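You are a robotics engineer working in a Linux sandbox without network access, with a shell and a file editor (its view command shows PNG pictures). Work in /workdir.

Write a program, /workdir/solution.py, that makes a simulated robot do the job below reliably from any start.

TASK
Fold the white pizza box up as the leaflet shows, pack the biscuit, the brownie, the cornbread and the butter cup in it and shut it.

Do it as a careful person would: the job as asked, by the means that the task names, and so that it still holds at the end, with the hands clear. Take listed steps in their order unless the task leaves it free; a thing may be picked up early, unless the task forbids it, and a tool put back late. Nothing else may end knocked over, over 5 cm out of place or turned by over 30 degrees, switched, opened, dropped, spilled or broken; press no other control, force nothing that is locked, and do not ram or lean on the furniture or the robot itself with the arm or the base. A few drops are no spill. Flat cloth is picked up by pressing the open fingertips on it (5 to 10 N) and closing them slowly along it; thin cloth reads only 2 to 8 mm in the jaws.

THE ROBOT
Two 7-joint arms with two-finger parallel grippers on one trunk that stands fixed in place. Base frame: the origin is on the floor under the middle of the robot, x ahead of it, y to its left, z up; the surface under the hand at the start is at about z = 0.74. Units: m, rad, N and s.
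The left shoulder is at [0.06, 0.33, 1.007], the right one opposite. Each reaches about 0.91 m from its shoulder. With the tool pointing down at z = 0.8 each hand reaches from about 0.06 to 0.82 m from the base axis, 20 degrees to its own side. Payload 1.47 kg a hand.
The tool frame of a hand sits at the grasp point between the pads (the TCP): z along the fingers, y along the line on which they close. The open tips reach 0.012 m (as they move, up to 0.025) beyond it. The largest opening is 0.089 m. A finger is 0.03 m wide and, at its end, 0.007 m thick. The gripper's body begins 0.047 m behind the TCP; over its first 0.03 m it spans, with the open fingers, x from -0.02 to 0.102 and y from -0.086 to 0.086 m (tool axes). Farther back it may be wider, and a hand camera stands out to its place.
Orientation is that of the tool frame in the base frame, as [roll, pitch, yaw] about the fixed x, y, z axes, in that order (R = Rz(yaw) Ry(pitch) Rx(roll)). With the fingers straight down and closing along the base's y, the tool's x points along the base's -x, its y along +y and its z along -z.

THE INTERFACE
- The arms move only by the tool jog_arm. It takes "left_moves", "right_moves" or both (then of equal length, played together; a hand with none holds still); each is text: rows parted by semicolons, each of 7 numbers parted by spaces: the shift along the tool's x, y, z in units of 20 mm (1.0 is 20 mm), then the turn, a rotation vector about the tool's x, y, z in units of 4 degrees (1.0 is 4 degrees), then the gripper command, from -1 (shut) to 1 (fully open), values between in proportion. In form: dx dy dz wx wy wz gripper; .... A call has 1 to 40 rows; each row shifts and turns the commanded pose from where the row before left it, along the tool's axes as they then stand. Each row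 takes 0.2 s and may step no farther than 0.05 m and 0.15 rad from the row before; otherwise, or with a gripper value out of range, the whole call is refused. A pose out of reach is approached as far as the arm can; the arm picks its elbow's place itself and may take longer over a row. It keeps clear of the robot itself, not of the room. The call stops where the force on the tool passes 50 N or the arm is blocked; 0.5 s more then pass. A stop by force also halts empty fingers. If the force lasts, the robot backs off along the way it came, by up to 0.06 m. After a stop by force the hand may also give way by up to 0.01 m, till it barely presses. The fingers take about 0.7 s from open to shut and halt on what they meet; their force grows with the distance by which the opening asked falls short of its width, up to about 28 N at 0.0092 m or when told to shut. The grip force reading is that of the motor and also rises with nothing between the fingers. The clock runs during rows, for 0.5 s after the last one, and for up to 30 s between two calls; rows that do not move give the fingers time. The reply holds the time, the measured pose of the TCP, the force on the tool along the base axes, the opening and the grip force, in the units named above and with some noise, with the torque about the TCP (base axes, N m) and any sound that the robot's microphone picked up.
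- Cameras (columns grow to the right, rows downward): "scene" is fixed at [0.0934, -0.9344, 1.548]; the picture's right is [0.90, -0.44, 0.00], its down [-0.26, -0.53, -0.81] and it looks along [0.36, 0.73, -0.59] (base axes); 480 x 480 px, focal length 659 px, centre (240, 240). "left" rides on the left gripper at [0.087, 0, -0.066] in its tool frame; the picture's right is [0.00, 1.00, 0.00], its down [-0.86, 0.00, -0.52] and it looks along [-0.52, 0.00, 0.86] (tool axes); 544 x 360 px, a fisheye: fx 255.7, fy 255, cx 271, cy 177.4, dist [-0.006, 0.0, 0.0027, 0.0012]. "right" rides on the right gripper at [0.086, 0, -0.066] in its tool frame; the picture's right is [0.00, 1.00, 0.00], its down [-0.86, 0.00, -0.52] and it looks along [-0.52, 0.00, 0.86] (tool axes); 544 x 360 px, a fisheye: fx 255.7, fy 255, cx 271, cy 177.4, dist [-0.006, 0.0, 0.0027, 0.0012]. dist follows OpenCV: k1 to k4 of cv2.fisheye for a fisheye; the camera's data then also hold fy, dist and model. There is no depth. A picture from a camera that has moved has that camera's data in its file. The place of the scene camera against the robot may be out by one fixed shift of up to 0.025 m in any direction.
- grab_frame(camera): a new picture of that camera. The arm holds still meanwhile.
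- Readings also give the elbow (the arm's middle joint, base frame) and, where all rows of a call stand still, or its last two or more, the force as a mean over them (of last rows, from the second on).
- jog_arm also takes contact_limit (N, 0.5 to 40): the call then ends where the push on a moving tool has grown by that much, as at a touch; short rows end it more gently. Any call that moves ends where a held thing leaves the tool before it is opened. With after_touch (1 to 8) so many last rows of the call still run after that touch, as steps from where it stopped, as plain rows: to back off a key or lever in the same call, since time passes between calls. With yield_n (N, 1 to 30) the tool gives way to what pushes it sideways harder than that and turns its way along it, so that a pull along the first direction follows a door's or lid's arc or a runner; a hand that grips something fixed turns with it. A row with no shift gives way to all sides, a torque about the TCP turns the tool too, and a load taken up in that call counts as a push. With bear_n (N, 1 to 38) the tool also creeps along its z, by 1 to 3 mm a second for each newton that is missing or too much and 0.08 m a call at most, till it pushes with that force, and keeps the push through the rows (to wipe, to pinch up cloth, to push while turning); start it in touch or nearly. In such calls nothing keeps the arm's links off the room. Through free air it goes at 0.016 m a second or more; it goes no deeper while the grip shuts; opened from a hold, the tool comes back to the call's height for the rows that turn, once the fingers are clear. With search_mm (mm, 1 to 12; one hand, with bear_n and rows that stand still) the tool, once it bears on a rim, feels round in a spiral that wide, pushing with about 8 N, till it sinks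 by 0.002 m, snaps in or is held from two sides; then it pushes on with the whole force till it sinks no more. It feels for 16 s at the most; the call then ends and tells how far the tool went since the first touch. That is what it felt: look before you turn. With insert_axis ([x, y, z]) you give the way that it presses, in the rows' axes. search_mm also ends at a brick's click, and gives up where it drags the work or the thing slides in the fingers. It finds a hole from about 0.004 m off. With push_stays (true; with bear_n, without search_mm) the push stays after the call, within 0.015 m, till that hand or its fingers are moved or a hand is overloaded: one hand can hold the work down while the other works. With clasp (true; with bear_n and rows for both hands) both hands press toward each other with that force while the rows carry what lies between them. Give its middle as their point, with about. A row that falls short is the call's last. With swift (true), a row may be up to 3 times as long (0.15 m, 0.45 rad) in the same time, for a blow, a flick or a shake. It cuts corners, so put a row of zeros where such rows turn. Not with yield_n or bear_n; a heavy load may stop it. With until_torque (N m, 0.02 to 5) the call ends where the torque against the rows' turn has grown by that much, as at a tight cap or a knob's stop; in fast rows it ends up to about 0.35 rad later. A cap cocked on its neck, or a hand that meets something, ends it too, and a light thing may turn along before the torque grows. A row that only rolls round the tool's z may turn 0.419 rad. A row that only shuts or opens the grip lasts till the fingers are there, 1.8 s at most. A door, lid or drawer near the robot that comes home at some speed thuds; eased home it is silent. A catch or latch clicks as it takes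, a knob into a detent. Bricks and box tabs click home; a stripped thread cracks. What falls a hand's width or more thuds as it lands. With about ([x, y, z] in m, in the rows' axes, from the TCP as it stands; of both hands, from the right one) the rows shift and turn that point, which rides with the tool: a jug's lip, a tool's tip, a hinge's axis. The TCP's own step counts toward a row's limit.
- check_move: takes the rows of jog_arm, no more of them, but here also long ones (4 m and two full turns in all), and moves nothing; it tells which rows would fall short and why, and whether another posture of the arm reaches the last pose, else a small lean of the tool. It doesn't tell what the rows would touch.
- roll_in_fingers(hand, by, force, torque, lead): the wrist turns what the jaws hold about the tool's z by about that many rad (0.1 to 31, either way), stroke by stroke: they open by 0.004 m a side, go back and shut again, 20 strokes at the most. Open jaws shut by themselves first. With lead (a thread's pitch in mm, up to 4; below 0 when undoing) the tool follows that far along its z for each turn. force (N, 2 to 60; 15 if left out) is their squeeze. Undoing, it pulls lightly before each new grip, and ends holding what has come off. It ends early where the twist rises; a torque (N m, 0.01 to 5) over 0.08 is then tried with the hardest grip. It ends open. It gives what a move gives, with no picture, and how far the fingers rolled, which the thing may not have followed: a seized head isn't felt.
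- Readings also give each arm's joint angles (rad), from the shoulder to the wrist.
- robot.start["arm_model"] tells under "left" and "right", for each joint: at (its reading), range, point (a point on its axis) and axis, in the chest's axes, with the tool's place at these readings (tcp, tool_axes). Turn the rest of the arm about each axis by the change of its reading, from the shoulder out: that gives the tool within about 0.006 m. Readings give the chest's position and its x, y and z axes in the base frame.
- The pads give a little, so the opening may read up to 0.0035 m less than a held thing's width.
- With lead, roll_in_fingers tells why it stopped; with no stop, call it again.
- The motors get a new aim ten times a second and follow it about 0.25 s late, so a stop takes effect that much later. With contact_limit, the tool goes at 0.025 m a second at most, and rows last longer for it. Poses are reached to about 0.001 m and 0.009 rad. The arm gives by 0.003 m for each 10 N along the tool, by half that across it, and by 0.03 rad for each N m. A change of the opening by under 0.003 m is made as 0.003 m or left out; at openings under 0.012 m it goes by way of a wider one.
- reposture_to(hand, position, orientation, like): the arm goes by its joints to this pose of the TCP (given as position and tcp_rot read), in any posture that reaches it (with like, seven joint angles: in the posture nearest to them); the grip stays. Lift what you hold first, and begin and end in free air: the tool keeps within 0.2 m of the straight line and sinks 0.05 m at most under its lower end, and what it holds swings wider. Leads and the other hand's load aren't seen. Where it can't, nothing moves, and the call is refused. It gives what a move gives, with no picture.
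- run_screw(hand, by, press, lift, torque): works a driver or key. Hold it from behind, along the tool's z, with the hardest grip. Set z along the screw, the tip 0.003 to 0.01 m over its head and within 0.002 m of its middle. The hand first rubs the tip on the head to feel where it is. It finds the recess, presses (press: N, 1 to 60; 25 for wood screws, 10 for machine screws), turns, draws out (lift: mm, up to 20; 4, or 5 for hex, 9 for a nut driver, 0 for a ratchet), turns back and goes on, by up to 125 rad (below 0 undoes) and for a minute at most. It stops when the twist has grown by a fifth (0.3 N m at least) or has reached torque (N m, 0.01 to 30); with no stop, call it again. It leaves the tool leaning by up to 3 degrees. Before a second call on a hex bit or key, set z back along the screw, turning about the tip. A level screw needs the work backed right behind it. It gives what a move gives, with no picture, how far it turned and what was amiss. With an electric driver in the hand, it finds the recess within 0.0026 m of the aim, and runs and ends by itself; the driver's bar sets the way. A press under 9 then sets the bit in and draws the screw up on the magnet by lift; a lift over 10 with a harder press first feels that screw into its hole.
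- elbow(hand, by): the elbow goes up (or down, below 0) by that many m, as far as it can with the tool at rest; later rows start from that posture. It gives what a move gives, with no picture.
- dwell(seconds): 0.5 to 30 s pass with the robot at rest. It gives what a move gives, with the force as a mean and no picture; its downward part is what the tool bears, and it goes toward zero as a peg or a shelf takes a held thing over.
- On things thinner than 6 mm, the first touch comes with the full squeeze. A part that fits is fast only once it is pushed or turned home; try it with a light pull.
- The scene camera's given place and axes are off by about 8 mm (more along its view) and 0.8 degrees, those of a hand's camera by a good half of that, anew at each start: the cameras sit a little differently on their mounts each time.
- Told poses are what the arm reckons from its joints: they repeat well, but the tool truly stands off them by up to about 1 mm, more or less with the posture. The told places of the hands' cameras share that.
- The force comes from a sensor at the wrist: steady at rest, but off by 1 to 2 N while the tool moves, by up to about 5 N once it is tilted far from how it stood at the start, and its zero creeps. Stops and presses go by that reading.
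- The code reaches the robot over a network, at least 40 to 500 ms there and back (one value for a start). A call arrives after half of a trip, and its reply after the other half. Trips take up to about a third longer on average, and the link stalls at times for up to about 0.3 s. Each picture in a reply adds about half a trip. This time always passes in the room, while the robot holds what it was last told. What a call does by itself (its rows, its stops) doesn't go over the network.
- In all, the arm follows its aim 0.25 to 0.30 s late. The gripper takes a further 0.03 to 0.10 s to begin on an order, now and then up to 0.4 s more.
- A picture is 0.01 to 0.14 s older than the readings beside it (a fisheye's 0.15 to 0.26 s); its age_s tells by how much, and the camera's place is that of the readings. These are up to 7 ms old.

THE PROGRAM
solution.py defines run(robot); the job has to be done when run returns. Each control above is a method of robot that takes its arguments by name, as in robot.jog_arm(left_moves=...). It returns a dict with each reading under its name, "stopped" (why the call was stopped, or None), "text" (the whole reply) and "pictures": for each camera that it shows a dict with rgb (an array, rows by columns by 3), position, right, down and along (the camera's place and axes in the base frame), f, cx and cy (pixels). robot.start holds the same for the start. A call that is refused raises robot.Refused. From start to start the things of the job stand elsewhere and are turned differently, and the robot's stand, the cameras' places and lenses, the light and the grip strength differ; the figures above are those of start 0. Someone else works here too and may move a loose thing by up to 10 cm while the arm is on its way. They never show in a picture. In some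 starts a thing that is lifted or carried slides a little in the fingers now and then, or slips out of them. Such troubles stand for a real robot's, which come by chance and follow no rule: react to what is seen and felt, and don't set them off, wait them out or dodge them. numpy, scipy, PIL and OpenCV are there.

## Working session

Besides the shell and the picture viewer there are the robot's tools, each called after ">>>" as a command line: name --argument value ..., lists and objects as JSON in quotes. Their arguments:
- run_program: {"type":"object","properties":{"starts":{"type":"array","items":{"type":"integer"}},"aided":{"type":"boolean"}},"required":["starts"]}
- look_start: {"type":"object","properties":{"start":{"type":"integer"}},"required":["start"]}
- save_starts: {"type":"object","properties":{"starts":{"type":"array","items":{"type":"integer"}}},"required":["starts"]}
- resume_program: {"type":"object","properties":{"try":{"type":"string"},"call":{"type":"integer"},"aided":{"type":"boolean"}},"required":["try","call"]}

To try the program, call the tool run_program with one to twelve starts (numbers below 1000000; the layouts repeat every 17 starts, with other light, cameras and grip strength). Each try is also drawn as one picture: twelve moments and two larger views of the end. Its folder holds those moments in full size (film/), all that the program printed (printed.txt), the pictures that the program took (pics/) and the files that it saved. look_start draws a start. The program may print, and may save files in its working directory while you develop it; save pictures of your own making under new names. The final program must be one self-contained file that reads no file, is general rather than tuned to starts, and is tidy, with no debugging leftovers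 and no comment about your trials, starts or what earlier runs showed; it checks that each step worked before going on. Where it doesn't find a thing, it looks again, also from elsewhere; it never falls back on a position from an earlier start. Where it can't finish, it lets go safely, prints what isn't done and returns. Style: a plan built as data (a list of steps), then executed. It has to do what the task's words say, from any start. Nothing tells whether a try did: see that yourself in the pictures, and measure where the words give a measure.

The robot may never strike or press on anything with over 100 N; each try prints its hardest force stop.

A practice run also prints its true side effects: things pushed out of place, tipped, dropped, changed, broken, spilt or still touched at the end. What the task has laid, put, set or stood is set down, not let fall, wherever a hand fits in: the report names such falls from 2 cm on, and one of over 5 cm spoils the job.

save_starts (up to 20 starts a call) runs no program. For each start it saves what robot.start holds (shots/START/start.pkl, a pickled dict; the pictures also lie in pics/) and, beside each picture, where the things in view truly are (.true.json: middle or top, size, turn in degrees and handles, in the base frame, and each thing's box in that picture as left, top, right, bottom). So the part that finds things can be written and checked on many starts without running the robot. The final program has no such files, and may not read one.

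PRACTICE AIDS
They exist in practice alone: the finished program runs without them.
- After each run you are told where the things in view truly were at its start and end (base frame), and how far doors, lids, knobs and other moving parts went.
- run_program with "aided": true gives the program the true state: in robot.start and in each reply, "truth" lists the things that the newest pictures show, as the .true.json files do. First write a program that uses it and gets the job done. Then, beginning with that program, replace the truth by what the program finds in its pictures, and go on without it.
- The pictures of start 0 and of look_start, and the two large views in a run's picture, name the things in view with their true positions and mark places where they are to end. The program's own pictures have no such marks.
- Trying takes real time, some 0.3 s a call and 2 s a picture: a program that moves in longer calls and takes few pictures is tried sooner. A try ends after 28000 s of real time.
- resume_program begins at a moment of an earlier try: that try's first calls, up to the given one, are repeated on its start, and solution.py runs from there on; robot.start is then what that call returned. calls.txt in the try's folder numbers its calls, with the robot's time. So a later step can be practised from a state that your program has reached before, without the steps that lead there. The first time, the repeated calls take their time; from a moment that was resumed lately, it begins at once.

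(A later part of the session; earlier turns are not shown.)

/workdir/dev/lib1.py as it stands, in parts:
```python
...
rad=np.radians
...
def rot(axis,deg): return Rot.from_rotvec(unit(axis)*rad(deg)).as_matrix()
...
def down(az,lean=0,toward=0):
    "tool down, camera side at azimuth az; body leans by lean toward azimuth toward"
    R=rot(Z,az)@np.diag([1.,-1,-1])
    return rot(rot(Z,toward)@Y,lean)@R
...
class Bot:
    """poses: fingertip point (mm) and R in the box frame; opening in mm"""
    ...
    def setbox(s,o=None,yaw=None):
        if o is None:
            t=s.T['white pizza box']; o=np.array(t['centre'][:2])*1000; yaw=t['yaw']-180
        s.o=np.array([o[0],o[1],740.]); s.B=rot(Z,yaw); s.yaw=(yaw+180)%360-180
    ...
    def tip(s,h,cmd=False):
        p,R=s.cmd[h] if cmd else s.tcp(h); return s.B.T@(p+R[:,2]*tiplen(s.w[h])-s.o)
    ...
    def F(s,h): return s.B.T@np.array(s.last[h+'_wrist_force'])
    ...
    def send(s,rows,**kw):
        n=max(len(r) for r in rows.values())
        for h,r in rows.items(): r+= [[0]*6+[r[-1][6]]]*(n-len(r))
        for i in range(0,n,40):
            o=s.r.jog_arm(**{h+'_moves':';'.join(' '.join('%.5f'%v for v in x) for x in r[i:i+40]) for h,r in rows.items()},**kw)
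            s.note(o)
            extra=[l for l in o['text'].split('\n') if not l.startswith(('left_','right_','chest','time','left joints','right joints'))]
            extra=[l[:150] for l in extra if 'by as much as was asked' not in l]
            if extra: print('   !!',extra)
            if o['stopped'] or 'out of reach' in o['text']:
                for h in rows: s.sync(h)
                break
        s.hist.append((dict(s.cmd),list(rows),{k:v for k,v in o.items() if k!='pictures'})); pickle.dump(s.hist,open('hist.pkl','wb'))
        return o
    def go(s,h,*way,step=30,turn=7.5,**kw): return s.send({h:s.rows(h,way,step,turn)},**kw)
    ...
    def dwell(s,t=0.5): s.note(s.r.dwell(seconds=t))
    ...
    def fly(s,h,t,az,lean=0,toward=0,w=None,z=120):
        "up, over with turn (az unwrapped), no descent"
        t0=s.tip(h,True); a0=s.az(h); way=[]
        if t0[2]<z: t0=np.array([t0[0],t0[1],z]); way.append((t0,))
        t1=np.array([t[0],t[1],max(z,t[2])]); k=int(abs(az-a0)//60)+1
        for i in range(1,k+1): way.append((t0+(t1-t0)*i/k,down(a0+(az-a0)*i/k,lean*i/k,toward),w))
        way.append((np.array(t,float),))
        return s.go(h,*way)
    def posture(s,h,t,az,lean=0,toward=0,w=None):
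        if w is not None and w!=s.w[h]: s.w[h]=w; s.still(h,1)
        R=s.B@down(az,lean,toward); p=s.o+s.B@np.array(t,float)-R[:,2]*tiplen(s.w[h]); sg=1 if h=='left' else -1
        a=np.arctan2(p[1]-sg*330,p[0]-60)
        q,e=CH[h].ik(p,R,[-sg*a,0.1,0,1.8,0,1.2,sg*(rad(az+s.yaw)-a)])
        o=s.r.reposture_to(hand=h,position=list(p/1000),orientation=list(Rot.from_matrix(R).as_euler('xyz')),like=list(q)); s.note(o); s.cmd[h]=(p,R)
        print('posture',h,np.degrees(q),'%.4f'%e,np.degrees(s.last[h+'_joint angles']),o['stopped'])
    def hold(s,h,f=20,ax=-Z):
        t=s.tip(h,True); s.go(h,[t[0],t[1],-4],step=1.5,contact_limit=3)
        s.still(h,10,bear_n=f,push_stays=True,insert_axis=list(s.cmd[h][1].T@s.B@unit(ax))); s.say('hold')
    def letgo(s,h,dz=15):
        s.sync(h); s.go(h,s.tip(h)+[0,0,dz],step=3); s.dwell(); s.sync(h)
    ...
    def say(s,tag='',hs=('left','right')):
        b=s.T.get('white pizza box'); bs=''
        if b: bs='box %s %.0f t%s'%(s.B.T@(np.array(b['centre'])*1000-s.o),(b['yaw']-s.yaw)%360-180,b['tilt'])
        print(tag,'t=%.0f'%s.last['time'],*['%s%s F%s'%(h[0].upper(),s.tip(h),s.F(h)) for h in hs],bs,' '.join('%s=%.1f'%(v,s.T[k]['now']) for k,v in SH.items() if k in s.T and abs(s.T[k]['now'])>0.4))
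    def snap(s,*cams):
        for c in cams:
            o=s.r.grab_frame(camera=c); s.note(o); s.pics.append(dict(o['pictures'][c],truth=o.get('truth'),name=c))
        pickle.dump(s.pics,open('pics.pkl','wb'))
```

>>> run_program --starts '[0]' --aided true

```text
start 0: the program ran to its end; ended at 33 s after 12 calls; force stops 0; side effects: pie box is still touched; picture: runs/013_start0/film.png
truly, at the start (base frame, m): white pizza box middle [0.528, -0.017, 0.741], turned 177.0 degrees; biscuit middle [0.417, 0.245, 0.752], turned -11.0 degrees; white pizza box inside top [0.528, -0.019, 0.743], turned 177.0 degrees; brownie middle [0.585, 0.233, 0.751], turned 6.0 degrees; cornbread middle [0.771, 0.185, 0.752], turned 85.0 degrees; butter cup middle [0.681, 0.189, 0.75], turned 15.0 degrees; white pizza box right back ear middle [0.407, -0.132, 0.741], turned to 0.0 degrees (shut 90.0, open 0.0); white pizza box back wall middle [0.522, -0.138, 0.741], turned to -0.0 degrees (shut 90.0, open 0.0); white pizza box right side middle [0.413, -0.012, 0.741], turned to 0.0 degrees (shut 90.0, open 0.0); white pizza box right lid wing middle [0.411, -0.252, 0.741], turned to 0.0 degrees (shut 90.0, open 0.0); white pizza box lid middle [0.517, -0.253, 0.741], turned to 0.0 degrees (shut 90.0, open 0.0); white pizza box left back ear middle [0.638, -0.143, 0.741], turned to 0.0 degrees (shut 90.0, open 0.0); white pizza box left side middle [0.644, -0.023, 0.741], turned to 0.0 degrees (shut 90.0, open 0.0); white pizza box right front ear middle [0.419, 0.11, 0.741], turned to -0.0 degrees (shut 90.0, open 0.0); white pizza box left lid wing middle [0.622, -0.262, 0.741], turned to 0.0 degrees (shut 90.0, open 0.0); white pizza box front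 wall middle [0.534, 0.103, 0.741], turned to -0.0 degrees (shut 90.0, open 0.0)
truly, at the end (base frame, m): white pizza box middle [0.53, -0.017, 0.742], turned 177.0 degrees; biscuit middle [0.417, 0.245, 0.752], turned -11.0 degrees; white pizza box inside top [0.53, -0.019, 0.743], turned 177.0 degrees; brownie middle [0.585, 0.233, 0.751], turned 6.0 degrees; cornbread middle [0.771, 0.185, 0.752], turned 85.0 degrees; butter cup middle [0.681, 0.189, 0.75], turned 15.0 degrees; white pizza box right side middle [0.414, -0.012, 0.742], turned to -0.0 degrees (shut 90.0, open 0.0); white pizza box left side middle [0.645, -0.023, 0.742], turned to 0.0 degrees (shut 90.0, open 0.0); white pizza box right back ear middle [0.409, -0.132, 0.742], turned to 0.0 degrees (shut 90.0, open 0.0); white pizza box back wall middle [0.524, -0.138, 0.742], turned to -0.0 degrees (shut 90.0, open 0.0); white pizza box left back ear middle [0.639, -0.143, 0.742], turned to 0.0 degrees (shut 90.0, open 0.0); white pizza box front wall middle [0.536, 0.103, 0.742], turned to 0.0 degrees (shut 90.0, open 0.0); white pizza box left front ear middle [0.651, 0.099, 0.742], turned to 0.0 degrees (shut 90.0, open 0.0); white pizza box wall top middle [0.537, 0.131, 0.742], turned to -0.0 degrees (shut 90.0, open 0.0); white pizza box right front ear middle [0.42, 0.111, 0.742], turned to 0.0 degrees (shut 90.0, open 0.0); white pizza box inner wall middle [0.538, 0.158, 0.742], turned to -0.0 degrees (shut 90.0, open 0.0)
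truly, parts that move: white pizza box right back ear turns from 90 (shut) to 0 (open) degrees: 0 at the start, 0 to 0 on the way, 0 at the end; white pizza box back wall turns from 90 (shut) to 0 (open) degrees: -0 at the start, -0 to -0 on the way, -0 at the end; white pizza box right side turns from 90 (shut) to 0 (open) degrees: 0 at the start, 0 to 0 on the way, -0 at the end; white pizza box right lid wing turns from 90 (shut) to 0 (open) degrees: 0 at the start, 0 to 0 on the way, 0 at the end; white pizza box lid turns from 90 (shut) to 0 (open) degrees: 0 at the start, 0 to 0 on the way, 0 at the end; white pizza box left back ear turns from 90 (shut) to 0 (open) degrees: 0 at the start, 0 to 0 on the way, 0 at the end; white pizza box left side turns from 90 (shut) to 0 (open) degrees: 0 at the start, 0 to 0 on the way, 0 at the end; white pizza box right front ear turns from 90 (shut) to 0 (open) degrees: -0 at the start, -0 to -0 on the way, 0 at the end
```

```bash
cd /workdir; tail -n +3 $(ls -d runs/* | tail -1)/log.txt
```

```text
   !! ['stops so far: 1', 'stopped in row 10 (left hand): the arm was blocked; the commanded pose is now the measured one']
hold t=23 L[ 58.9 -10.    8.8] F[-0.7 -0.4  0.9] R[ -49.9 -200.2  200.3] F[ 0.2 -0.2 -0.1] box [-1.   0.5  1. ] -0 t0 
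   !! ['stops so far: 1']
   !! ['stops so far: 1']
   !! ['stops so far: 1']
pre t=31 L[ 59.4 -10.2   8.8] F[-0.1 -0.2  0.3] R[-137.2  -49.1    4.6] F[-0.1  0.2 -0.2] box [2.  0.6 2. ] -0 t0 
   !! ['stops so far: 1']
3 t=33 R[-135.9  -48.5    7.6] F[-0.1 -0.3 -0.1] box [2.  0.6 2. ] -0 t0 
```

```bash
cd /workdir && sed -i "s/'left joints','right joints'/'left joints','right joints','stops so far'/" dev/lib1.py && cat > dev/e3.py <<'EOF'
def run(robot):
    b=Bot(robot); b.setbox([528,-17.5],-2.7)
    L,R='left','right'
    b.posture(R,[-50,-200,200],-90,w=0); b.posture(L,[0,250,200],90,w=0)
    b.fly(L,[60,-10,12],90,20,90)
    b.hold(L,31,[-0.62,0.2,-1])
    off=np.array([7,0,0]); r=47; V=-50
    def pre(f):
        b.fly(R,np.array([-144,V,6])-off,-90,z=10)
        b.go(R,np.array([-144,V,-4])-off,step=1,contact_limit=3)
        z0=(b.tip(R)+off)[2]
        t=np.array([-139,V,z0])-off
        b.go(R,t,(t,None,None,[f,0,-1]),step=2); b.say('pre'); return t
    arc=lambda a:np.array([r*(1-np.cos(rad(a))),0,r*np.sin(rad(a))])
    f=22
    t=pre(f)
    for a in (3,6,9,12,15,18,22,26,30,35,40,45,50):
        b.go(R,(t+arc(a),None,None,[f*min(1,(65-a)/40),0,min(3,a/3)]),step=1); b.say(a,[R])
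        if b.F(R)[0]>-1: break
    if b.T['right side']['now']>20:
        for u in [-115,-108,-100,-93,-100,-110,-120,-130,-93,-85,-75,-85,-95,-105,-120,-75,-65,-75,-85,-95,-110]:
            b.go(R,np.array([u,V,28])-off,step=3); b.say('u=%d'%u,[R])
        b.dwell(10); b.say(); b.dwell(20); b.say()
    else:
        t=np.array([-118,-150-15.5,0.2]); r=56
        b.fly(R,t+[0,-2,6],-90,z=15); b.go(R,t+[0,-2,0],t,(t,None,None,[0,7,0]),step=2); b.say('pre')
        for a in (3,6,9,12,15,18,22,26,30,35,40,45,50):
            b.go(R,(t+arc(a)[[1,0,2]],None,None,[0,7*min(1,(65-a)/40),0]),step=1); b.say(a,[R])
    b.snap('scene','right')
EOF
cat dev/lib1.py dev/e3.py > solution.py
```

```text
(no output)
```

>>> run_program --starts '[0]' --aided true

```text
start 0: the program ran to its end; ended at 63 s after 33 calls; force stops 0; side effects: pie box is still touched; picture: runs/014_start0/film.png
truly, at the start (base frame, m): white pizza box middle [0.528, -0.017, 0.741], turned 177.0 degrees; biscuit middle [0.417, 0.245, 0.752], turned -11.0 degrees; white pizza box inside top [0.528, -0.019, 0.743], turned 177.0 degrees; brownie middle [0.585, 0.233, 0.751], turned 6.0 degrees; cornbread middle [0.771, 0.185, 0.752], turned 85.0 degrees; butter cup middle [0.681, 0.189, 0.75], turned 15.0 degrees; white pizza box right back ear middle [0.407, -0.132, 0.741], turned to 0.0 degrees (shut 90.0, open 0.0); white pizza box back wall middle [0.522, -0.138, 0.741], turned to -0.0 degrees (shut 90.0, open 0.0); white pizza box right side middle [0.413, -0.012, 0.741], turned to 0.0 degrees (shut 90.0, open 0.0); white pizza box right lid wing middle [0.411, -0.252, 0.741], turned to 0.0 degrees (shut 90.0, open 0.0); white pizza box lid middle [0.517, -0.253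, 0.741], turned to 0.0 degrees (shut 90.0, open 0.0); white pizza box left back ear middle [0.638, -0.143, 0.741], turned to 0.0 degrees (shut 90.0, open 0.0); white pizza box left side middle [0.644, -0.023, 0.741], turned to 0.0 degrees (shut 90.0, open 0.0); white pizza box right front ear middle [0.419, 0.11, 0.741], turned to -0.0 degrees (shut 90.0, open 0.0); white pizza box left lid wing middle [0.622, -0.262, 0.741], turned to 0.0 degrees (shut 90.0, open 0.0); white pizza box front wall middle [0.534, 0.103, 0.741], turned to -0.0 degrees (shut 90.0, open 0.0)
truly, at the end (base frame, m): white pizza box middle [0.527, -0.017, 0.741], turned 177.0 degrees; biscuit middle [0.417, 0.245, 0.752], turned -11.0 degrees; white pizza box inside top [0.527, -0.018, 0.743], turned 177.0 degrees; brownie middle [0.585, 0.233, 0.751], turned 6.0 degrees; cornbread middle [0.771, 0.185, 0.752], turned 85.0 degrees; butter cup middle [0.681, 0.189, 0.75], turned 15.0 degrees; white pizza box left side middle [0.642, -0.022, 0.741], turned to 0.0 degrees (shut 90.0, open 0.0); white pizza box right back ear middle [0.405, -0.131, 0.742], turned to 0.0 degrees (shut 90.0, open 0.0); white pizza box right lid wing middle [0.409, -0.251, 0.742], turned to -0.0 degrees (shut 90.0, open 0.0); white pizza box left back ear middle [0.636, -0.142, 0.742], turned to 0.0 degrees (shut 90.0, open 0.0); white pizza box back wall middle [0.521, -0.137, 0.742], turned to 0.0 degrees (shut 90.0, open 0.0); white pizza box front wall middle [0.533, 0.104, 0.742], turned to 0.0 degrees (shut 90.0, open 0.0); white pizza box left front ear middle [0.648, 0.1, 0.742], turned to 0.0 degrees (shut 90.0, open 0.0); white pizza box right side middle [0.411, -0.011, 0.742], turned to 1.0 degrees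 (shut 90.0, open 0.0); white pizza box lid middle [0.515, -0.253, 0.742], turned to -0.0 degrees (shut 90.0, open 0.0); white pizza box wall top middle [0.534, 0.131, 0.742], turned to -0.0 degrees (shut 90.0, open 0.0)
truly, parts that move: white pizza box right back ear turns from 90 (shut) to 0 (open) degrees: 0 at the start, 0 to 0 on the way, 0 at the end; white pizza box back wall turns from 90 (shut) to 0 (open) degrees: -0 at the start, -0 to -0 on the way, 0 at the end; white pizza box right side turns from 90 (shut) to 0 (open) degrees: 0 at the start, 0 to 15 on the way, 1 at the end; white pizza box right lid wing turns from 90 (shut) to 0 (open) degrees: 0 at the start, 0 to 0 on the way, -0 at the end; white pizza box lid turns from 90 (shut) to 0 (open) degrees: 0 at the start, 0 to 0 on the way, -0 at the end; white pizza box left back ear turns from 90 (shut) to 0 (open) degrees: 0 at the start, 0 to 0 on the way, 0 at the end; white pizza box left side turns from 90 (shut) to 0 (open) degrees: 0 at the start, 0 to 0 on the way, 0 at the end; white pizza box right front ear turns from 90 (shut) to 0 (open) degrees: -0 at the start, -0 to -0 on the way, 0 at the end
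```

```bash
cd /workdir; tail -n +3 $(ls -d runs/* | tail -1)/log.txt
```

```text
hold t=23 L[ 59.2 -10.    8. ] F[ 8.6 -3.9 30.1] R[ -50.3 -200.2  200.5] F[ 0.1 -0.1 -0.2] box [-0.   0.5  1. ] -0 t0 
pre t=30 L[58.8 -9.8  8. ] F[ 8.9 -4.2 29.7] R[-145.4  -50.2    0.6] F[-11.1  -0.3   0. ] box [-1.   0.5  1. ] -0 t0 
3 t=32 R[-145.2  -50.3    3. ] F[-11.6   0.4  -0.9] box [-1.   0.5  1. ] -0 t0 rs=3.4
6 t=33 R[-145.   -50.6    5. ] F[-11.3  -1.8  -1.1] box [-0.   0.5  1. ] -0 t0 rs=6.0
9 t=34 R[-144.4  -50.5    7.9] F[-11.9  -1.2  -1.4] box [-0.   0.5  1. ] -0 t0 rs=9.3
12 t=36 R[-144.1  -50.5   10.4] F[-10.4  -1.5  -2.7] box [-0.   0.5  1. ] -0 t0 rs=12.4
15 t=37 R[-143.2  -50.3   12.6] F[-10.7  -1.   -3.1] box [-0.   0.5  1. ] -0 t0 rs=15.0
18 t=38 R[-134.1  -49.1   20.2] F[ 0.1 -1.3 -0.9] box [-0.   0.5  1. ] -0 t0 rs=1.0
pre t=42 L[58.8 -9.6  7.9] F[ 8.5 -2.9 30. ] R[-117.  -163.7    3.1] F[-0.5 -2.3  4. ] box [-1.   0.5  1. ] -0 t0 rs=1.0
3 t=44 R[-117.3 -163.6    4.3] F[ 0.1 -0.1  0. ] box [-1.   0.5  1. ] -0 t0 rs=1.0
6 t=45 R[-117.8 -162.9    7. ] F[ 0.  -0.4  0. ] box [-1.   0.5  1. ] -0 t0 rs=1.0
9 t=46 R[-117.  -162.6   10.5] F[ 0.1 -0.1 -0.1] box [-1.   0.5  1. ] -0 t0 rs=1.0
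12 t=48 R[-117.5 -162.    13.3] F[ 0.1 -0.2  0. ] box [-1.   0.5  1. ] -0 t0 rs=1.0
15 t=49 R[-117.8 -162.    15.7] F[ 0.2  0.  -0.3] box [-1.   0.5  1. ] -0 t0 rs=1.0
18 t=50 R[-118.3 -161.    18.1] F[-0.   0.1 -0.3] box [-1.   0.5  1. ] -0 t0 rs=1.0
22 t=52 R[-117.7 -160.2   21.9] F[ 0.1 -0.5 -0.4] box [-1.   0.5  1. ] -0 t0 rs=1.0
26 t=53 R[-117.9 -157.4   26.1] F[ 0.1 -0.4 -0.1] box [-1.   0.5  1. ] -0 t0 rs=1.0
30 t=55 R[-118.  -156.8   29.6] F[-0.1 -0.2 -0.2] box [-1.   0.5  1. ] -0 t0 rs=1.0
35 t=56 R[-118.  -154.    32.9] F[ 0.2  0.1 -0.2] box [-1.   0.5  1. ] -0 t0 rs=1.0
40 t=58 R[-117.6 -151.1   36.9] F[-0.1 -0.2 -0.2] box [-1.   0.5  1. ] -0 t0 rs=1.0
45 t=60 R[-117.5 -148.4   41.2] F[ 0.1  0.  -0.6] box [-1.   0.5  1. ] -0 t0 rs=1.0
50 t=62 R[-118.1 -145.4   43.3] F[ 0.2  0.3 -0.3] box [-1.   0.5  1. ] -0 t0 rs=1.0
```

```bash
cd /workdir && cat > dev/e3.py <<'EOF'
def run(robot):
    b=Bot(robot); b.setbox([528,-17.5],-2.7)
    L,R='left','right'
    b.posture(R,[-50,-200,200],-90,w=0); b.posture(L,[0,250,200],90,w=0)
    b.fly(L,[60,-10,12],90,20,90)
    b.hold(L,30,[-0.6,0.2,-1])
    r=47; V=-50
    def wp(c,lean=0,f=None):
        Rr=down(-90,lean,180); return (np.array(c,float)-Rr@[0,-6.5,0],Rr,None,f)
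    def pre(f):
        b.fly(R,wp([-144,V,6])[0],-90,z=5)
        b.go(R,wp([-144,V,-4]),step=1,contact_limit=3)
        t=np.array([-139,V,b.tip(R)[2]])
        b.go(R,wp(t,0,[0,0,-1]),wp(t,0,[f,0,-3]),step=2); b.say('pre',[R]); return t
    arc=lambda a:np.array([r*(1-np.cos(rad(a))),0,r*np.sin(rad(a))])
    f=22
    t=pre(f)
    b.go(R,*[wp(t+arc(a),0,[f,0,a/4]) for a in (3,6,9,12)]); b.say(12,[R]); b.dwell(20); b.say(12,[R])
    for a in (9,6,4,2):
        b.go(R,wp(t+arc(a),0,[f*0.7,0,a/4])); b.say(a,[R])
    b.go(R,wp(t+arc(2)-[4,0,0]),step=2); b.say('rest',[R])
    f=18
    t=pre(f)
    for a in (3,6,9,12,15,18,22,26,30,35,40,45,50):
        b.go(R,wp(t+arc(a),min(30,2*a),[f,0,min(5,a/3)]),step=2); b.say(a,[R])
        if b.F(R)[0]>-1: break
    b.snap('scene','right')
    if b.T['right side']['now']>20:
        for a in [40,30,20,10,50,70,90,80,70,60,50,40,90,110,130,120,110,100,90,80,70,60]:
            n=np.array([-np.sin(rad(a)),0,-np.cos(rad(a))]); d=np.array([-np.cos(rad(a)),0,np.sin(rad(a))])
            c=np.array([-91,V,1.4])+1.4*n+(d*47.5+8*np.array([.5,0,-.87]) if a<60 else d*39)
            b.go(R,wp(c,30 if a<60 else max(0,90-a)),step=4); b.say('a=%d'%a,[R])
        b.dwell(10); b.say(); b.dwell(20); b.say()
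    b.snap('scene','right')
EOF
cat dev/lib1.py dev/e3.py > solution.py
```

```text
(no output)
```

>>> run_program --starts '[0]' --aided true

```text
start 0: the program ran to its end; ended at 70 s after 28 calls; force stops 0; side effects: pie box is still touched; picture: runs/015_start0/film.png
truly, at the start (base frame, m): white pizza box middle [0.528, -0.017, 0.741], turned 177.0 degrees; biscuit middle [0.417, 0.245, 0.752], turned -11.0 degrees; white pizza box inside top [0.528, -0.019, 0.743], turned 177.0 degrees; brownie middle [0.585, 0.233, 0.751], turned 6.0 degrees; cornbread middle [0.771, 0.185, 0.752], turned 85.0 degrees; butter cup middle [0.681, 0.189, 0.75], turned 15.0 degrees; white pizza box right back ear middle [0.407, -0.132, 0.741], turned to 0.0 degrees (shut 90.0, open 0.0); white pizza box back wall middle [0.522, -0.138, 0.741], turned to -0.0 degrees (shut 90.0, open 0.0); white pizza box right side middle [0.413, -0.012, 0.741], turned to 0.0 degrees (shut 90.0, open 0.0); white pizza box right lid wing middle [0.411, -0.252, 0.741], turned to 0.0 degrees (shut 90.0, open 0.0); white pizza box lid middle [0.517, -0.253, 0.741], turned to 0.0 degrees (shut 90.0, open 0.0); white pizza box left back ear middle [0.638, -0.143, 0.741], turned to 0.0 degrees (shut 90.0, open 0.0); white pizza box left side middle [0.644, -0.023, 0.741], turned to 0.0 degrees (shut 90.0, open 0.0); white pizza box right front ear middle [0.419, 0.11, 0.741], turned to -0.0 degrees (shut 90.0, open 0.0); white pizza box left lid wing middle [0.622, -0.262, 0.741], turned to 0.0 degrees (shut 90.0, open 0.0); white pizza box front wall middle [0.534, 0.103, 0.741], turned to -0.0 degrees (shut 90.0, open 0.0)
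truly, at the end (base frame, m): white pizza box middle [0.528, -0.017, 0.741], turned 178.0 degrees; biscuit middle [0.417, 0.245, 0.752], turned -11.0 degrees; white pizza box inside top [0.528, -0.018, 0.743], turned 178.0 degrees; brownie middle [0.585, 0.233, 0.751], turned 6.0 degrees; cornbread middle [0.771, 0.185, 0.752], turned 85.0 degrees; butter cup middle [0.681, 0.189, 0.75], turned 15.0 degrees; white pizza box left side middle [0.643, -0.022, 0.742], turned to 0.0 degrees (shut 90.0, open 0.0); white pizza box right side middle [0.412, -0.012, 0.742], turned to 0.0 degrees (shut 90.0, open 0.0); white pizza box right back ear middle [0.407, -0.132, 0.742], turned to 0.0 degrees (shut 90.0, open 0.0); white pizza box left back ear middle [0.638, -0.142, 0.742], turned to 0.0 degrees (shut 90.0, open 0.0); white pizza box back wall middle [0.523, -0.137, 0.741], turned to 0.0 degrees (shut 90.0, open 0.0); white pizza box front wall middle [0.533, 0.104, 0.742], turned to 0.0 degrees (shut 90.0, open 0.0); white pizza box left front ear middle [0.648, 0.101, 0.742], turned to 0.0 degrees (shut 90.0, open 0.0); white pizza box wall top middle [0.534, 0.131, 0.742], turned to -0.0 degrees (shut 90.0, open 0.0); white pizza box right front ear middle [0.418, 0.111, 0.742], turned to 0.0 degrees (shut 90.0, open 0.0); white pizza box inner wall middle [0.535, 0.158, 0.742], turned to -0.0 degrees (shut 90.0, open 0.0)
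truly, parts that move: white pizza box right back ear turns from 90 (shut) to 0 (open) degrees: 0 at the start, 0 to 0 on the way, 0 at the end; white pizza box back wall turns from 90 (shut) to 0 (open) degrees: -0 at the start, -0 to -0 on the way, 0 at the end; white pizza box right side turns from 90 (shut) to 0 (open) degrees: 0 at the start, 0 to 12.2 on the way, 0 at the end; white pizza box right lid wing turns from 90 (shut) to 0 (open) degrees: 0 at the start, 0 to 0 on the way, 0 at the end; white pizza box lid turns from 90 (shut) to 0 (open) degrees: 0 at the start, 0 to 0 on the way, 0 at the end; white pizza box left back ear turns from 90 (shut) to 0 (open) degrees: 0 at the start, 0 to 0 on the way, 0 at the end; white pizza box left side turns from 90 (shut) to 0 (open) degrees: 0 at the start, 0 to 0 on the way, 0 at the end; white pizza box right front ear turns from 90 (shut) to 0 (open) degrees: -0 at the start, -0 to -0 on the way, 0 at the end
```

```bash
cd /workdir; tail -n +3 $(ls -d runs/* | tail -1)/log.txt
```

```text
hold t=23 L[ 59.5 -10.1   7.9] F[ 9.3 -4.4 28.3] R[ -50.2 -200.2  200.4] F[ 0.1 -0.1 -0.2] box [-0.   0.5  1. ] -0 t0 
pre t=30 R[-145.4  -50.2    0.6] F[-11.7  -0.4  -0.3] box [-1.   0.5  1. ] -0 t0 rs=0.5
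12 t=32 R[-144.2  -50.2   10. ] F[-10.8  -1.6  -2.3] box [-0.   0.5  1. ] -0 t0 rs=12.1
12 t=52 R[-143.6  -50.5   10.2] F[-9.7 -1.9 -2.4] box [-0.   0.5  1. ] -0 t0 rs=12.2
9 t=54 R[-144.3  -50.7    7.9] F[-8.3 -2.1 -1.6] box [-0.   0.5  1. ] -0 t0 rs=9.0
6 t=54 R[-144.5  -50.8    6.1] F[-7.2 -0.9 -1.2] box [-0.   0.5  1. ] -0 t0 rs=6.9
4 t=55 R[-144.6  -50.5    4.9] F[-7.1 -0.9 -0.6] box [-0.   0.5  1. ] -0 t0 rs=5.3
2 t=56 R[-140.   -49.3    4.7] F[ 0.1  0.2 -0.1] box [-0.   0.5  1. ] -0 t0 rs=0.5
rest t=58 R[-150.   -49.8    2. ] F[ 0.1 -0.1 -0.2] box [-0.   0.5  1. ] -0 t0 rs=0.5
pre t=64 R[-145.3  -50.9    0.3] F[-9.1  0.5 -0.3] box [-0.   0.5  1. ] -0 t0 rs=0.6
3 t=66 R[-144.8  -51.     2.4] F[-9.6 -0.9 -0.8] box [-0.   0.5  1. ] -0 t0 rs=3.7
6 t=67 R[-144.   -51.1    4.3] F[-9.5 -1.6 -1.8] box [-0.   0.5  1. ] -0 t0 rs=6.8
9 t=68 R[-143.2  -51.1    6.9] F[-9.1 -0.7 -2.5] box [-0.   0.5  1. ] 1 t0 rs=10.1
12 t=69 R[-137.8  -50.4   10.9] F[ 0.2 -0.5 -0.5] box [-0.   0.5  1. ] 1 t0 
```

```bash
cd /workdir && cat > dev/e3.py <<'EOF'
def run(robot):
    b=Bot(robot); b.setbox([528,-17.5],-2.7)
    L,R='left','right'
    b.posture(R,[-50,-200,200],-90,w=0); b.posture(L,[0,250,200],90,w=0)
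    b.fly(L,[60,-10,12],90,20,90)
    b.hold(L,30,[-0.6,0.2,-1])
    r=47; V=-50
    def wp(c,corner=0,lean=0,roll=0,yaw=0,f=None):
        # corner +1: toward +v
        Rr=rot(Y,-lean)@rot(Z,yaw)@rot(X,roll)@down(-90); return (np.array(c,float)+[0,15*corner,0]-Rr@[-15*corner,-6.5,0],Rr,None,f)
    arc=lambda a:np.array([r*(1-np.cos(rad(a))),0,r*np.sin(rad(a))])
    b.fly(R,wp([-146,V,6])[0],-90,z=5); b.go(R,wp([-143,V,4],1,yaw=-7))
    b.go(R,wp([-143,V,-4],1,yaw=-7),step=1,contact_limit=3)
    t=np.array([-139,V,b.tip(R)[2]]); f=18
    b.go(R,wp(t,1,yaw=-7,f=[0,0,-1]),wp(t,1,yaw=-7,f=[f,0,-4]),step=2); b.say('pre',[R])
    b.go(R,wp(t+arc(4.5),1,0,7,-7,f=[f,0,-1]),step=1); b.say('roll',[R])
    b.go(R,wp(t+arc(4.5),1,0,7,0,f=[f,0,-1]),wp(t,-1,0,7,7,f=[f,0,-1]),step=1); b.say('yaw',[R])
    for a in (6,9,12,15,18,22,26,30,35,40,45,50):
        b.go(R,wp(t+arc(a)-arc(4.5),-1,min(30,1.5*(a-5)),7,7,[f,0,min(6,a/3)-1]),step=2); b.say(a,[R])
        if b.F(R)[0]>-1: break
    b.snap('scene','right')
    if b.T['right side']['now']>20:
        for a in [40,30,20,50,70,90,80,70,60,50,40,90,110,130,120,110,100,90,80,70,60]:
            n=np.array([-np.sin(rad(a)),0,-np.cos(rad(a))]); d=np.array([-np.cos(rad(a)),0,np.sin(rad(a))])
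            c=np.array([-91,V,1.4])+1.4*n+(d*47.5+5*np.array([.5,0,-.87]) if a<60 else d*39)
            b.go(R,wp(c,0,30 if a<60 else max(0,90-a)),step=4); b.say('a=%d'%a,[R])
        b.dwell(10); b.say(); b.dwell(20); b.say()
    b.snap('scene','right')
EOF
cat dev/lib1.py dev/e3.py > solution.py
```

```text
(no output)
```

>>> run_program --starts '[0]' --aided true

```text
start 0: the program ran to its end; ended at 113 s after 52 calls; force stops 0; side effects: pie box is still touched; pie box right side is still touched; picture: runs/016_start0/film.png
truly, at the start (base frame, m): white pizza box middle [0.528, -0.017, 0.741], turned 177.0 degrees; biscuit middle [0.417, 0.245, 0.752], turned -11.0 degrees; white pizza box inside top [0.528, -0.019, 0.743], turned 177.0 degrees; brownie middle [0.585, 0.233, 0.751], turned 6.0 degrees; cornbread middle [0.771, 0.185, 0.752], turned 85.0 degrees; butter cup middle [0.681, 0.189, 0.75], turned 15.0 degrees; white pizza box right back ear middle [0.407, -0.132, 0.741], turned to 0.0 degrees (shut 90.0, open 0.0); white pizza box back wall middle [0.522, -0.138, 0.741], turned to -0.0 degrees (shut 90.0, open 0.0); white pizza box right side middle [0.413, -0.012, 0.741], turned to 0.0 degrees (shut 90.0, open 0.0); white pizza box right lid wing middle [0.411, -0.252, 0.741], turned to 0.0 degrees (shut 90.0, open 0.0); white pizza box lid middle [0.517, -0.253, 0.741], turned to 0.0 degrees (shut 90.0, open 0.0); white pizza box left back ear middle [0.638, -0.143, 0.741], turned to 0.0 degrees (shut 90.0, open 0.0); white pizza box left side middle [0.644, -0.023, 0.741], turned to 0.0 degrees (shut 90.0, open 0.0); white pizza box right front ear middle [0.419, 0.11, 0.741], turned to -0.0 degrees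 (shut 90.0, open 0.0); white pizza box left lid wing middle [0.622, -0.262, 0.741], turned to 0.0 degrees (shut 90.0, open 0.0); white pizza box front wall middle [0.534, 0.103, 0.741], turned to -0.0 degrees (shut 90.0, open 0.0)
truly, at the end (base frame, m): white pizza box middle [0.527, -0.016, 0.741], turned 178.0 degrees; biscuit middle [0.417, 0.245, 0.752], turned -11.0 degrees; white pizza box inside top [0.527, -0.018, 0.743], turned 178.0 degrees; brownie middle [0.585, 0.233, 0.751], turned 6.0 degrees; cornbread middle [0.771, 0.185, 0.752], turned 85.0 degrees; butter cup middle [0.681, 0.189, 0.75], turned 15.0 degrees; white pizza box left side middle [0.643, -0.021, 0.742], turned to 0.1 degrees (shut 90.0, open 0.0); white pizza box right side middle [0.426, -0.012, 0.764], turned to 65.6 degrees (shut 90.0, open 0.0); white pizza box right back ear middle [0.421, -0.133, 0.763], turned to 0.0 degrees (shut 90.0, open 0.0); white pizza box left back ear middle [0.638, -0.141, 0.742], turned to 0.0 degrees (shut 90.0, open 0.0); white pizza box back wall middle [0.523, -0.137, 0.741], turned to 0.0 degrees (shut 90.0, open 0.0); white pizza box front wall middle [0.532, 0.104, 0.742], turned to 0.0 degrees (shut 90.0, open 0.0); white pizza box left front ear middle [0.648, 0.101, 0.742], turned to 0.0 degrees (shut 90.0, open 0.0); white pizza box wall top middle [0.533, 0.132, 0.742], turned to -0.0 degrees (shut 90.0, open 0.0); white pizza box right front ear middle [0.431, 0.11, 0.763], turned to 0.0 degrees (shut 90.0, open 0.0); white pizza box inner wall middle [0.534, 0.159, 0.742], turned to -0.0 degrees (shut 90.0, open 0.0)
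truly, parts that move: white pizza box right back ear turns from 90 (shut) to 0 (open) degrees: 0 at the start, 0 to 0 on the way, 0 at the end; white pizza box back wall turns from 90 (shut) to 0 (open) degrees: -0 at the start, -0 to -0 on the way, 0 at the end; white pizza box right side turns from 90 (shut) to 0 (open) degrees: 0 at the start, 0 to 128.5 on the way, 65.6 at the end; white pizza box right lid wing turns from 90 (shut) to 0 (open) degrees: 0 at the start, 0 to 0 on the way, 0 at the end; white pizza box lid turns from 90 (shut) to 0 (open) degrees: 0 at the start, 0 to 0 on the way, 0 at the end; white pizza box left back ear turns from 90 (shut) to 0 (open) degrees: 0 at the start, 0 to 0 on the way, 0 at the end; white pizza box left side turns from 90 (shut) to 0 (open) degrees: 0 at the start, 0 to 0.1 on the way, 0.1 at the end; white pizza box right front ear turns from 90 (shut) to 0 (open) degrees: -0 at the start, -0 to -0 on the way, 0 at the end
```

```bash
cd /workdir; tail -n +3 $(ls -d runs/* | tail -1)/log.txt
```

```text
hold t=23 L[ 59.5 -10.1   7.9] F[ 9.3 -4.4 28.3] R[ -50.2 -200.2  200.4] F[ 0.1 -0.1 -0.2] box [-0.   0.5  1. ] -0 t0 
pre t=31 R[-146.6  -49.5    0.2] F[-8.8  0.1  0.5] box [-1.   0.5  1. ] -0 t0 
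roll t=32 R[-146.4  -49.1    1.9] F[-8.8 -0.  -0.9] box [-1.   0.5  1. ] -0 t0 rs=3.9
yaw t=34 R[-146.9  -51.2    2.3] F[-9.3  1.  -1.3] box [-0.   0.5  1. ] -0 t0 rs=4.4
6 t=35 R[-146.5  -51.5    2.7] F[-9.6 -0.1 -1.6] box [-0.   0.5  1. ] -0 t0 rs=5.1
9 t=36 R[-145.6  -51.7    5.2] F[-9.9 -0.2 -2.4] box [-0.   0.5  1. ] 1 t0 rs=8.9
12 t=37 R[-144.6  -52.     6.8] F[-8.   0.3 -3.6] box [-0.   0.5  1. ] 1 t0 rs=12.5
15 t=38 R[-143.3  -52.     8.9] F[-8.1 -1.2 -2.6] box [-0.   0.5  1. ] 1 t0 rs=15.9
18 t=39 R[-142.1  -52.2   10.6] F[-7.6 -1.2 -3.7] box [-0.   0.5  2. ] 1 t0 rs=18.8
22 t=41 R[-140.3  -52.    13.7] F[-7.3 -1.5 -2.3] box [-0.   0.5  1. ] 1 t0 rs=23.7
26 t=42 R[-138.6  -52.    16. ] F[-5.4 -1.1 -3.2] box [-0.   0.5  1. ] 1 t0 rs=27.5
30 t=44 R[-137.4  -51.9   18.5] F[-4.2  0.1 -3.8] box [-0.   0.5  2. ] 1 t0 rs=31.2
35 t=45 R[-135.1  -52.    22. ] F[-3.2 -0.6 -4.2] box [-0.   0.5  2. ] 1 t0 rs=36.0
40 t=46 R[-132.8  -52.    25.2] F[-6.4 -0.5 -1.3] box [-0.   0.5  1. ] 1 t0 rs=40.9
45 t=48 R[-130.3  -52.    28.5] F[-3.9 -0.3 -3.4] box [-0.   0.5  1. ] 1 t0 rs=46.2
50 t=49 R[-126.3  -51.9   31.6] F[-5.3 -0.8 -1.7] box [-0.   0.5  1. ] 1 t0 rs=52.2
a=40 t=51 R[-131.6  -50.9   23.2] F[-2.5 -1.5 -0.9] box [-0.   0.5  1. ] 1 t0 rs=40.1
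a=30 t=52 R[-135.7  -50.2   16.3] F[-1.7 -0.4 -0.2] box [-0.   0.5  1. ] 1 t0 rs=31.0
a=20 t=54 R[-139.7  -50.     8.4] F[-0.9  0.1  0.7] box [-0.   0.5  1. ] 1 t0 rs=20.3
a=50 t=56 R[-127.2  -51.    27.8] F[-2.9  1.  -2.5] box [-0.   0.5  1. ] 1 t0 rs=47.7
a=70 t=57 R[-114.4  -50.7   37.5] F[-10.   -2.5  11.5] box [-0.   0.5  1. ] 1 t0 rs=68.1
a=90 t=59 R[-99.  -50.2  43.2] F[-4.8 -0.3  8.3] box [-0.   0.5  1. ] 1 t0 rs=90.2
a=80 t=61 R[-106.1  -50.7   39.5] F[-3.5 -1.   5.7] box [-0.   0.5  1. ] 1 t0 rs=81.4
a=70 t=62 R[-111.9  -50.8   36.7] F[-5.2 -2.1  6.7] box [-0.   0.5  1. ] 1 t0 rs=72.0
a=60 t=64 R[-118.2  -50.8   32.2] F[-5.2 -1.9  6.1] box [-0.   0.5  1. ] 1 t0 rs=61.5
a=50 t=65 R[-125.6  -51.    28.2] F[-0.3 -0.  -0.3] box [-0.   0.5  1. ] 1 t0 rs=50.8
a=40 t=66 R[-131.2  -50.3   22.7] F[-0.1  0.2  0.4] box [-0.   0.5  1. ] 1 t0 rs=42.4
a=90 t=70 R[-99.7 -49.5  41.5] F[-3.   0.9  4.2] box [-0.   0.5  1. ] 1 t0 rs=91.3
a=110 t=71 R[-85.8 -49.4  39.5] F[-2.9  0.1  4.1] box [-0.   0.5  1. ] 1 t0 rs=108.8
a=130 t=73 R[-73.8 -49.7  32.3] F[-2.9  0.3  2.4] box [-0.   0.5  1. ] 1 t0 rs=128.5
a=120 t=74 R[-79.6 -50.   36.1] F[-1.4  1.   2.2] box [-0.   0.5  1. ] 1 t0 rs=119.8
a=110 t=75 R[-84.4 -50.4  38.5] F[-1.1  1.1  2.9] box [-1.   0.5  1. ] 1 t0 rs=112.6
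a=100 t=76 R[-91.2 -50.6  40.4] F[-0.8  0.5  3. ] box [-1.   0.5  1. ] 1 t0 rs=104.0
a=90 t=77 R[-97.8 -50.6  41.4] F[-0.7 -0.7  5.3] box [-1.   0.5  1. ] 1 t0 rs=96.1
a=80 t=79 R[-104.   -50.9   39.7] F[-1.5 -2.3  8. ] box [-1.   0.5  1. ] 1 t0 rs=86.5
a=70 t=80 R[-110.3  -50.9   37. ] F[-3.5 -3.6 11.7] box [-1.   0.5  1. ] 1 t0 rs=76.6
a=60 t=81 R[-117.4  -50.8   32.8] F[-4.3 -1.9  8.7] box [-1.   0.5  1. ] 1 t0 rs=65.3
 t=92 L[58.6 -9.3  7.7] F[ 6.5 -1.9 29.7] R[-117.1  -50.7   32.9] F[-5.3 -1.8  9.9] box [-1.   0.5  1. ] 1 t0 rs=65.6
 t=113 L[58.5 -9.1  7.7] F[ 6.4 -1.6 30. ] R[-117.1  -50.5   32.9] F[-5.2 -1.6  9.7] box [-1.1  1.5  1. ] 1 t0 rs=65.6
```

```bash
cd /workdir && sed -n 24,30p runs/016_start0/calls.txt; cat > dev/e4.py <<'EOF'
def run(robot):
    b=Bot(robot); b.setbox([527.5,-17.5],-2.2)
    L,R='left','right'; V=-50
    def wp(c,lean=0,f=None):
        Rr=rot(Y,-lean)@down(-90); return (np.array(c,float)-Rr@[0,-6.5,0],Rr,None,f)
    def at(a,gap=0):
        n=np.array([-np.sin(rad(a)),0,-np.cos(rad(a))]); d=np.array([-np.cos(rad(a)),0,np.sin(rad(a))])
        c=np.array([-91,V,1.4])+1.4*n+(d*47.5+4*np.array([.5,0,-.87]) if a<60 else d*np.interp(a,[90,120],[43,40]))
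        return wp(c-[gap,0,0],np.clip(120-a,0,30))
    b.snap('right')
    cur=50
    for peak,back,wait in [(50,15,0),(70,25,0),(90,35,0),(90,35,0),(90,35,25),(110,45,0),(130,55,0),(150,60,0),(150,60,25),(168,70,0)]:
        b.go(R,*[at(a) for a in np.linspace(cur,peak,10)]); b.say('peak',[R])
        if wait: b.dwell(wait); b.say('held',[R])
        b.go(R,*[at(a) for a in np.linspace(peak,back,10)]); b.say('back',[R]); cur=back
        if wait or peak>160: b.dwell(20); b.say('later',[R])
    b.snap('scene')
    b.go(R,b.tip(R,True)+[-20,0,0]); b.fly(R,[0,-200,150],-90); b.letgo(L); b.fly(L,[0,150,200],90,0,90,w=88.8)
    b.posture(L,[0,100,200],-90,55,90)
    b.fly(R,[0,20,80],-90); b.snap('left')
    b.go(R,([0,20,80],down(-45)),([0,20,80],down(0))); b.snap('left')
EOF
cat dev/lib1.py dev/e4.py > solution.py
```

```text
24 47.5 s jog_arm
25 48.8 s jog_arm
26 49.0 s grab_frame
27 49.2 s grab_frame
28 50.8 s jog_arm
29 52.2 s jog_arm
30 53.5 s jog_arm
```

>>> resume_program --try "016_start0" --call 26 --aided true

```text
start 0: the program ran to its end; ended at 245 s after 37 calls; force stops 0; side effects: none; picture: runs/017_start0/film.png
truly, at the start (base frame, m): white pizza box middle [0.528, -0.017, 0.741], turned 177.0 degrees; biscuit middle [0.417, 0.245, 0.752], turned -11.0 degrees; white pizza box inside top [0.528, -0.019, 0.743], turned 177.0 degrees; brownie middle [0.585, 0.233, 0.751], turned 6.0 degrees; cornbread middle [0.771, 0.185, 0.752], turned 85.0 degrees; butter cup middle [0.681, 0.189, 0.75], turned 15.0 degrees; white pizza box right back ear middle [0.407, -0.132, 0.741], turned to 0.0 degrees (shut 90.0, open 0.0); white pizza box back wall middle [0.522, -0.138, 0.741], turned to -0.0 degrees (shut 90.0, open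 0.0); white pizza box right side middle [0.413, -0.012, 0.741], turned to 0.0 degrees (shut 90.0, open 0.0); white pizza box right lid wing middle [0.411, -0.252, 0.741], turned to 0.0 degrees (shut 90.0, open 0.0); white pizza box lid middle [0.517, -0.253, 0.741], turned to 0.0 degrees (shut 90.0, open 0.0); white pizza box left back ear middle [0.638, -0.143, 0.741], turned to 0.0 degrees (shut 90.0, open 0.0); white pizza box left side middle [0.644, -0.023, 0.741], turned to 0.0 degrees (shut 90.0, open 0.0); white pizza box right front ear middle [0.419, 0.11, 0.741], turned to -0.0 degrees (shut 90.0, open 0.0); white pizza box left lid wing middle [0.622, -0.262, 0.741], turned to 0.0 degrees (shut 90.0, open 0.0); white pizza box front wall middle [0.534, 0.103, 0.741], turned to -0.0 degrees (shut 90.0, open 0.0)
truly, at the end (base frame, m): white pizza box middle [0.517, -0.013, 0.741], turned 178.0 degrees; biscuit middle [0.417, 0.245, 0.752], turned -11.0 degrees; white pizza box inside top [0.517, -0.015, 0.743], turned 178.0 degrees; brownie middle [0.585, 0.233, 0.751], turned 6.0 degrees; cornbread middle [0.771, 0.185, 0.752], turned 85.0 degrees; butter cup middle [0.681, 0.189, 0.75], turned 15.0 degrees; white pizza box right side middle [0.425, -0.01, 0.766], turned to 89.2 degrees (shut 90.0, open 0.0); white pizza box left side middle [0.633, -0.017, 0.742], turned to 0.1 degrees (shut 90.0, open 0.0); white pizza box front wall middle [0.521, 0.108, 0.742], turned to 0.0 degrees (shut 90.0, open 0.0); white pizza box wall top middle [0.522, 0.135, 0.742], turned to -0.0 degrees (shut 90.0, open 0.0); white pizza box back wall middle [0.513, -0.134, 0.741], turned to 0.0 degrees (shut 90.0, open 0.0); white pizza box right front ear middle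 [0.414, 0.109, 0.765], turned to -32.5 degrees (shut 90.0, open 0.0); white pizza box left front ear middle [0.637, 0.105, 0.742], turned to -0.0 degrees (shut 90.0, open 0.0); white pizza box inner wall middle [0.523, 0.162, 0.742], turned to -0.0 degrees (shut 90.0, open 0.0); white pizza box right back ear middle [0.407, -0.125, 0.765], turned to -32.5 degrees (shut 90.0, open 0.0); white pizza box left back ear middle [0.628, -0.137, 0.742], turned to 0.0 degrees (shut 90.0, open 0.0)
truly, parts that move: white pizza box right back ear turns from 90 (shut) to 0 (open) degrees: 0 at the start, -41.3 to 0 on the way, -32.5 at the end; white pizza box back wall turns from 90 (shut) to 0 (open) degrees: -0 at the start, -0 to -0 on the way, 0 at the end; white pizza box right side turns from 90 (shut) to 0 (open) degrees: 0 at the start, 0 to 151.6 on the way, 89.2 at the end; white pizza box right lid wing turns from 90 (shut) to 0 (open) degrees: 0 at the start, 0 to 0 on the way, -0 at the end; white pizza box lid turns from 90 (shut) to 0 (open) degrees: 0 at the start, 0 to 0 on the way, -0 at the end; white pizza box left back ear turns from 90 (shut) to 0 (open) degrees: 0 at the start, 0 to 0 on the way, 0 at the end; white pizza box left side turns from 90 (shut) to 0 (open) degrees: 0 at the start, 0 to 0.1 on the way, 0.1 at the end; white pizza box right front ear turns from 90 (shut) to 0 (open) degrees: -0 at the start, -41.3 to -0 on the way, -32.5 at the end
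```

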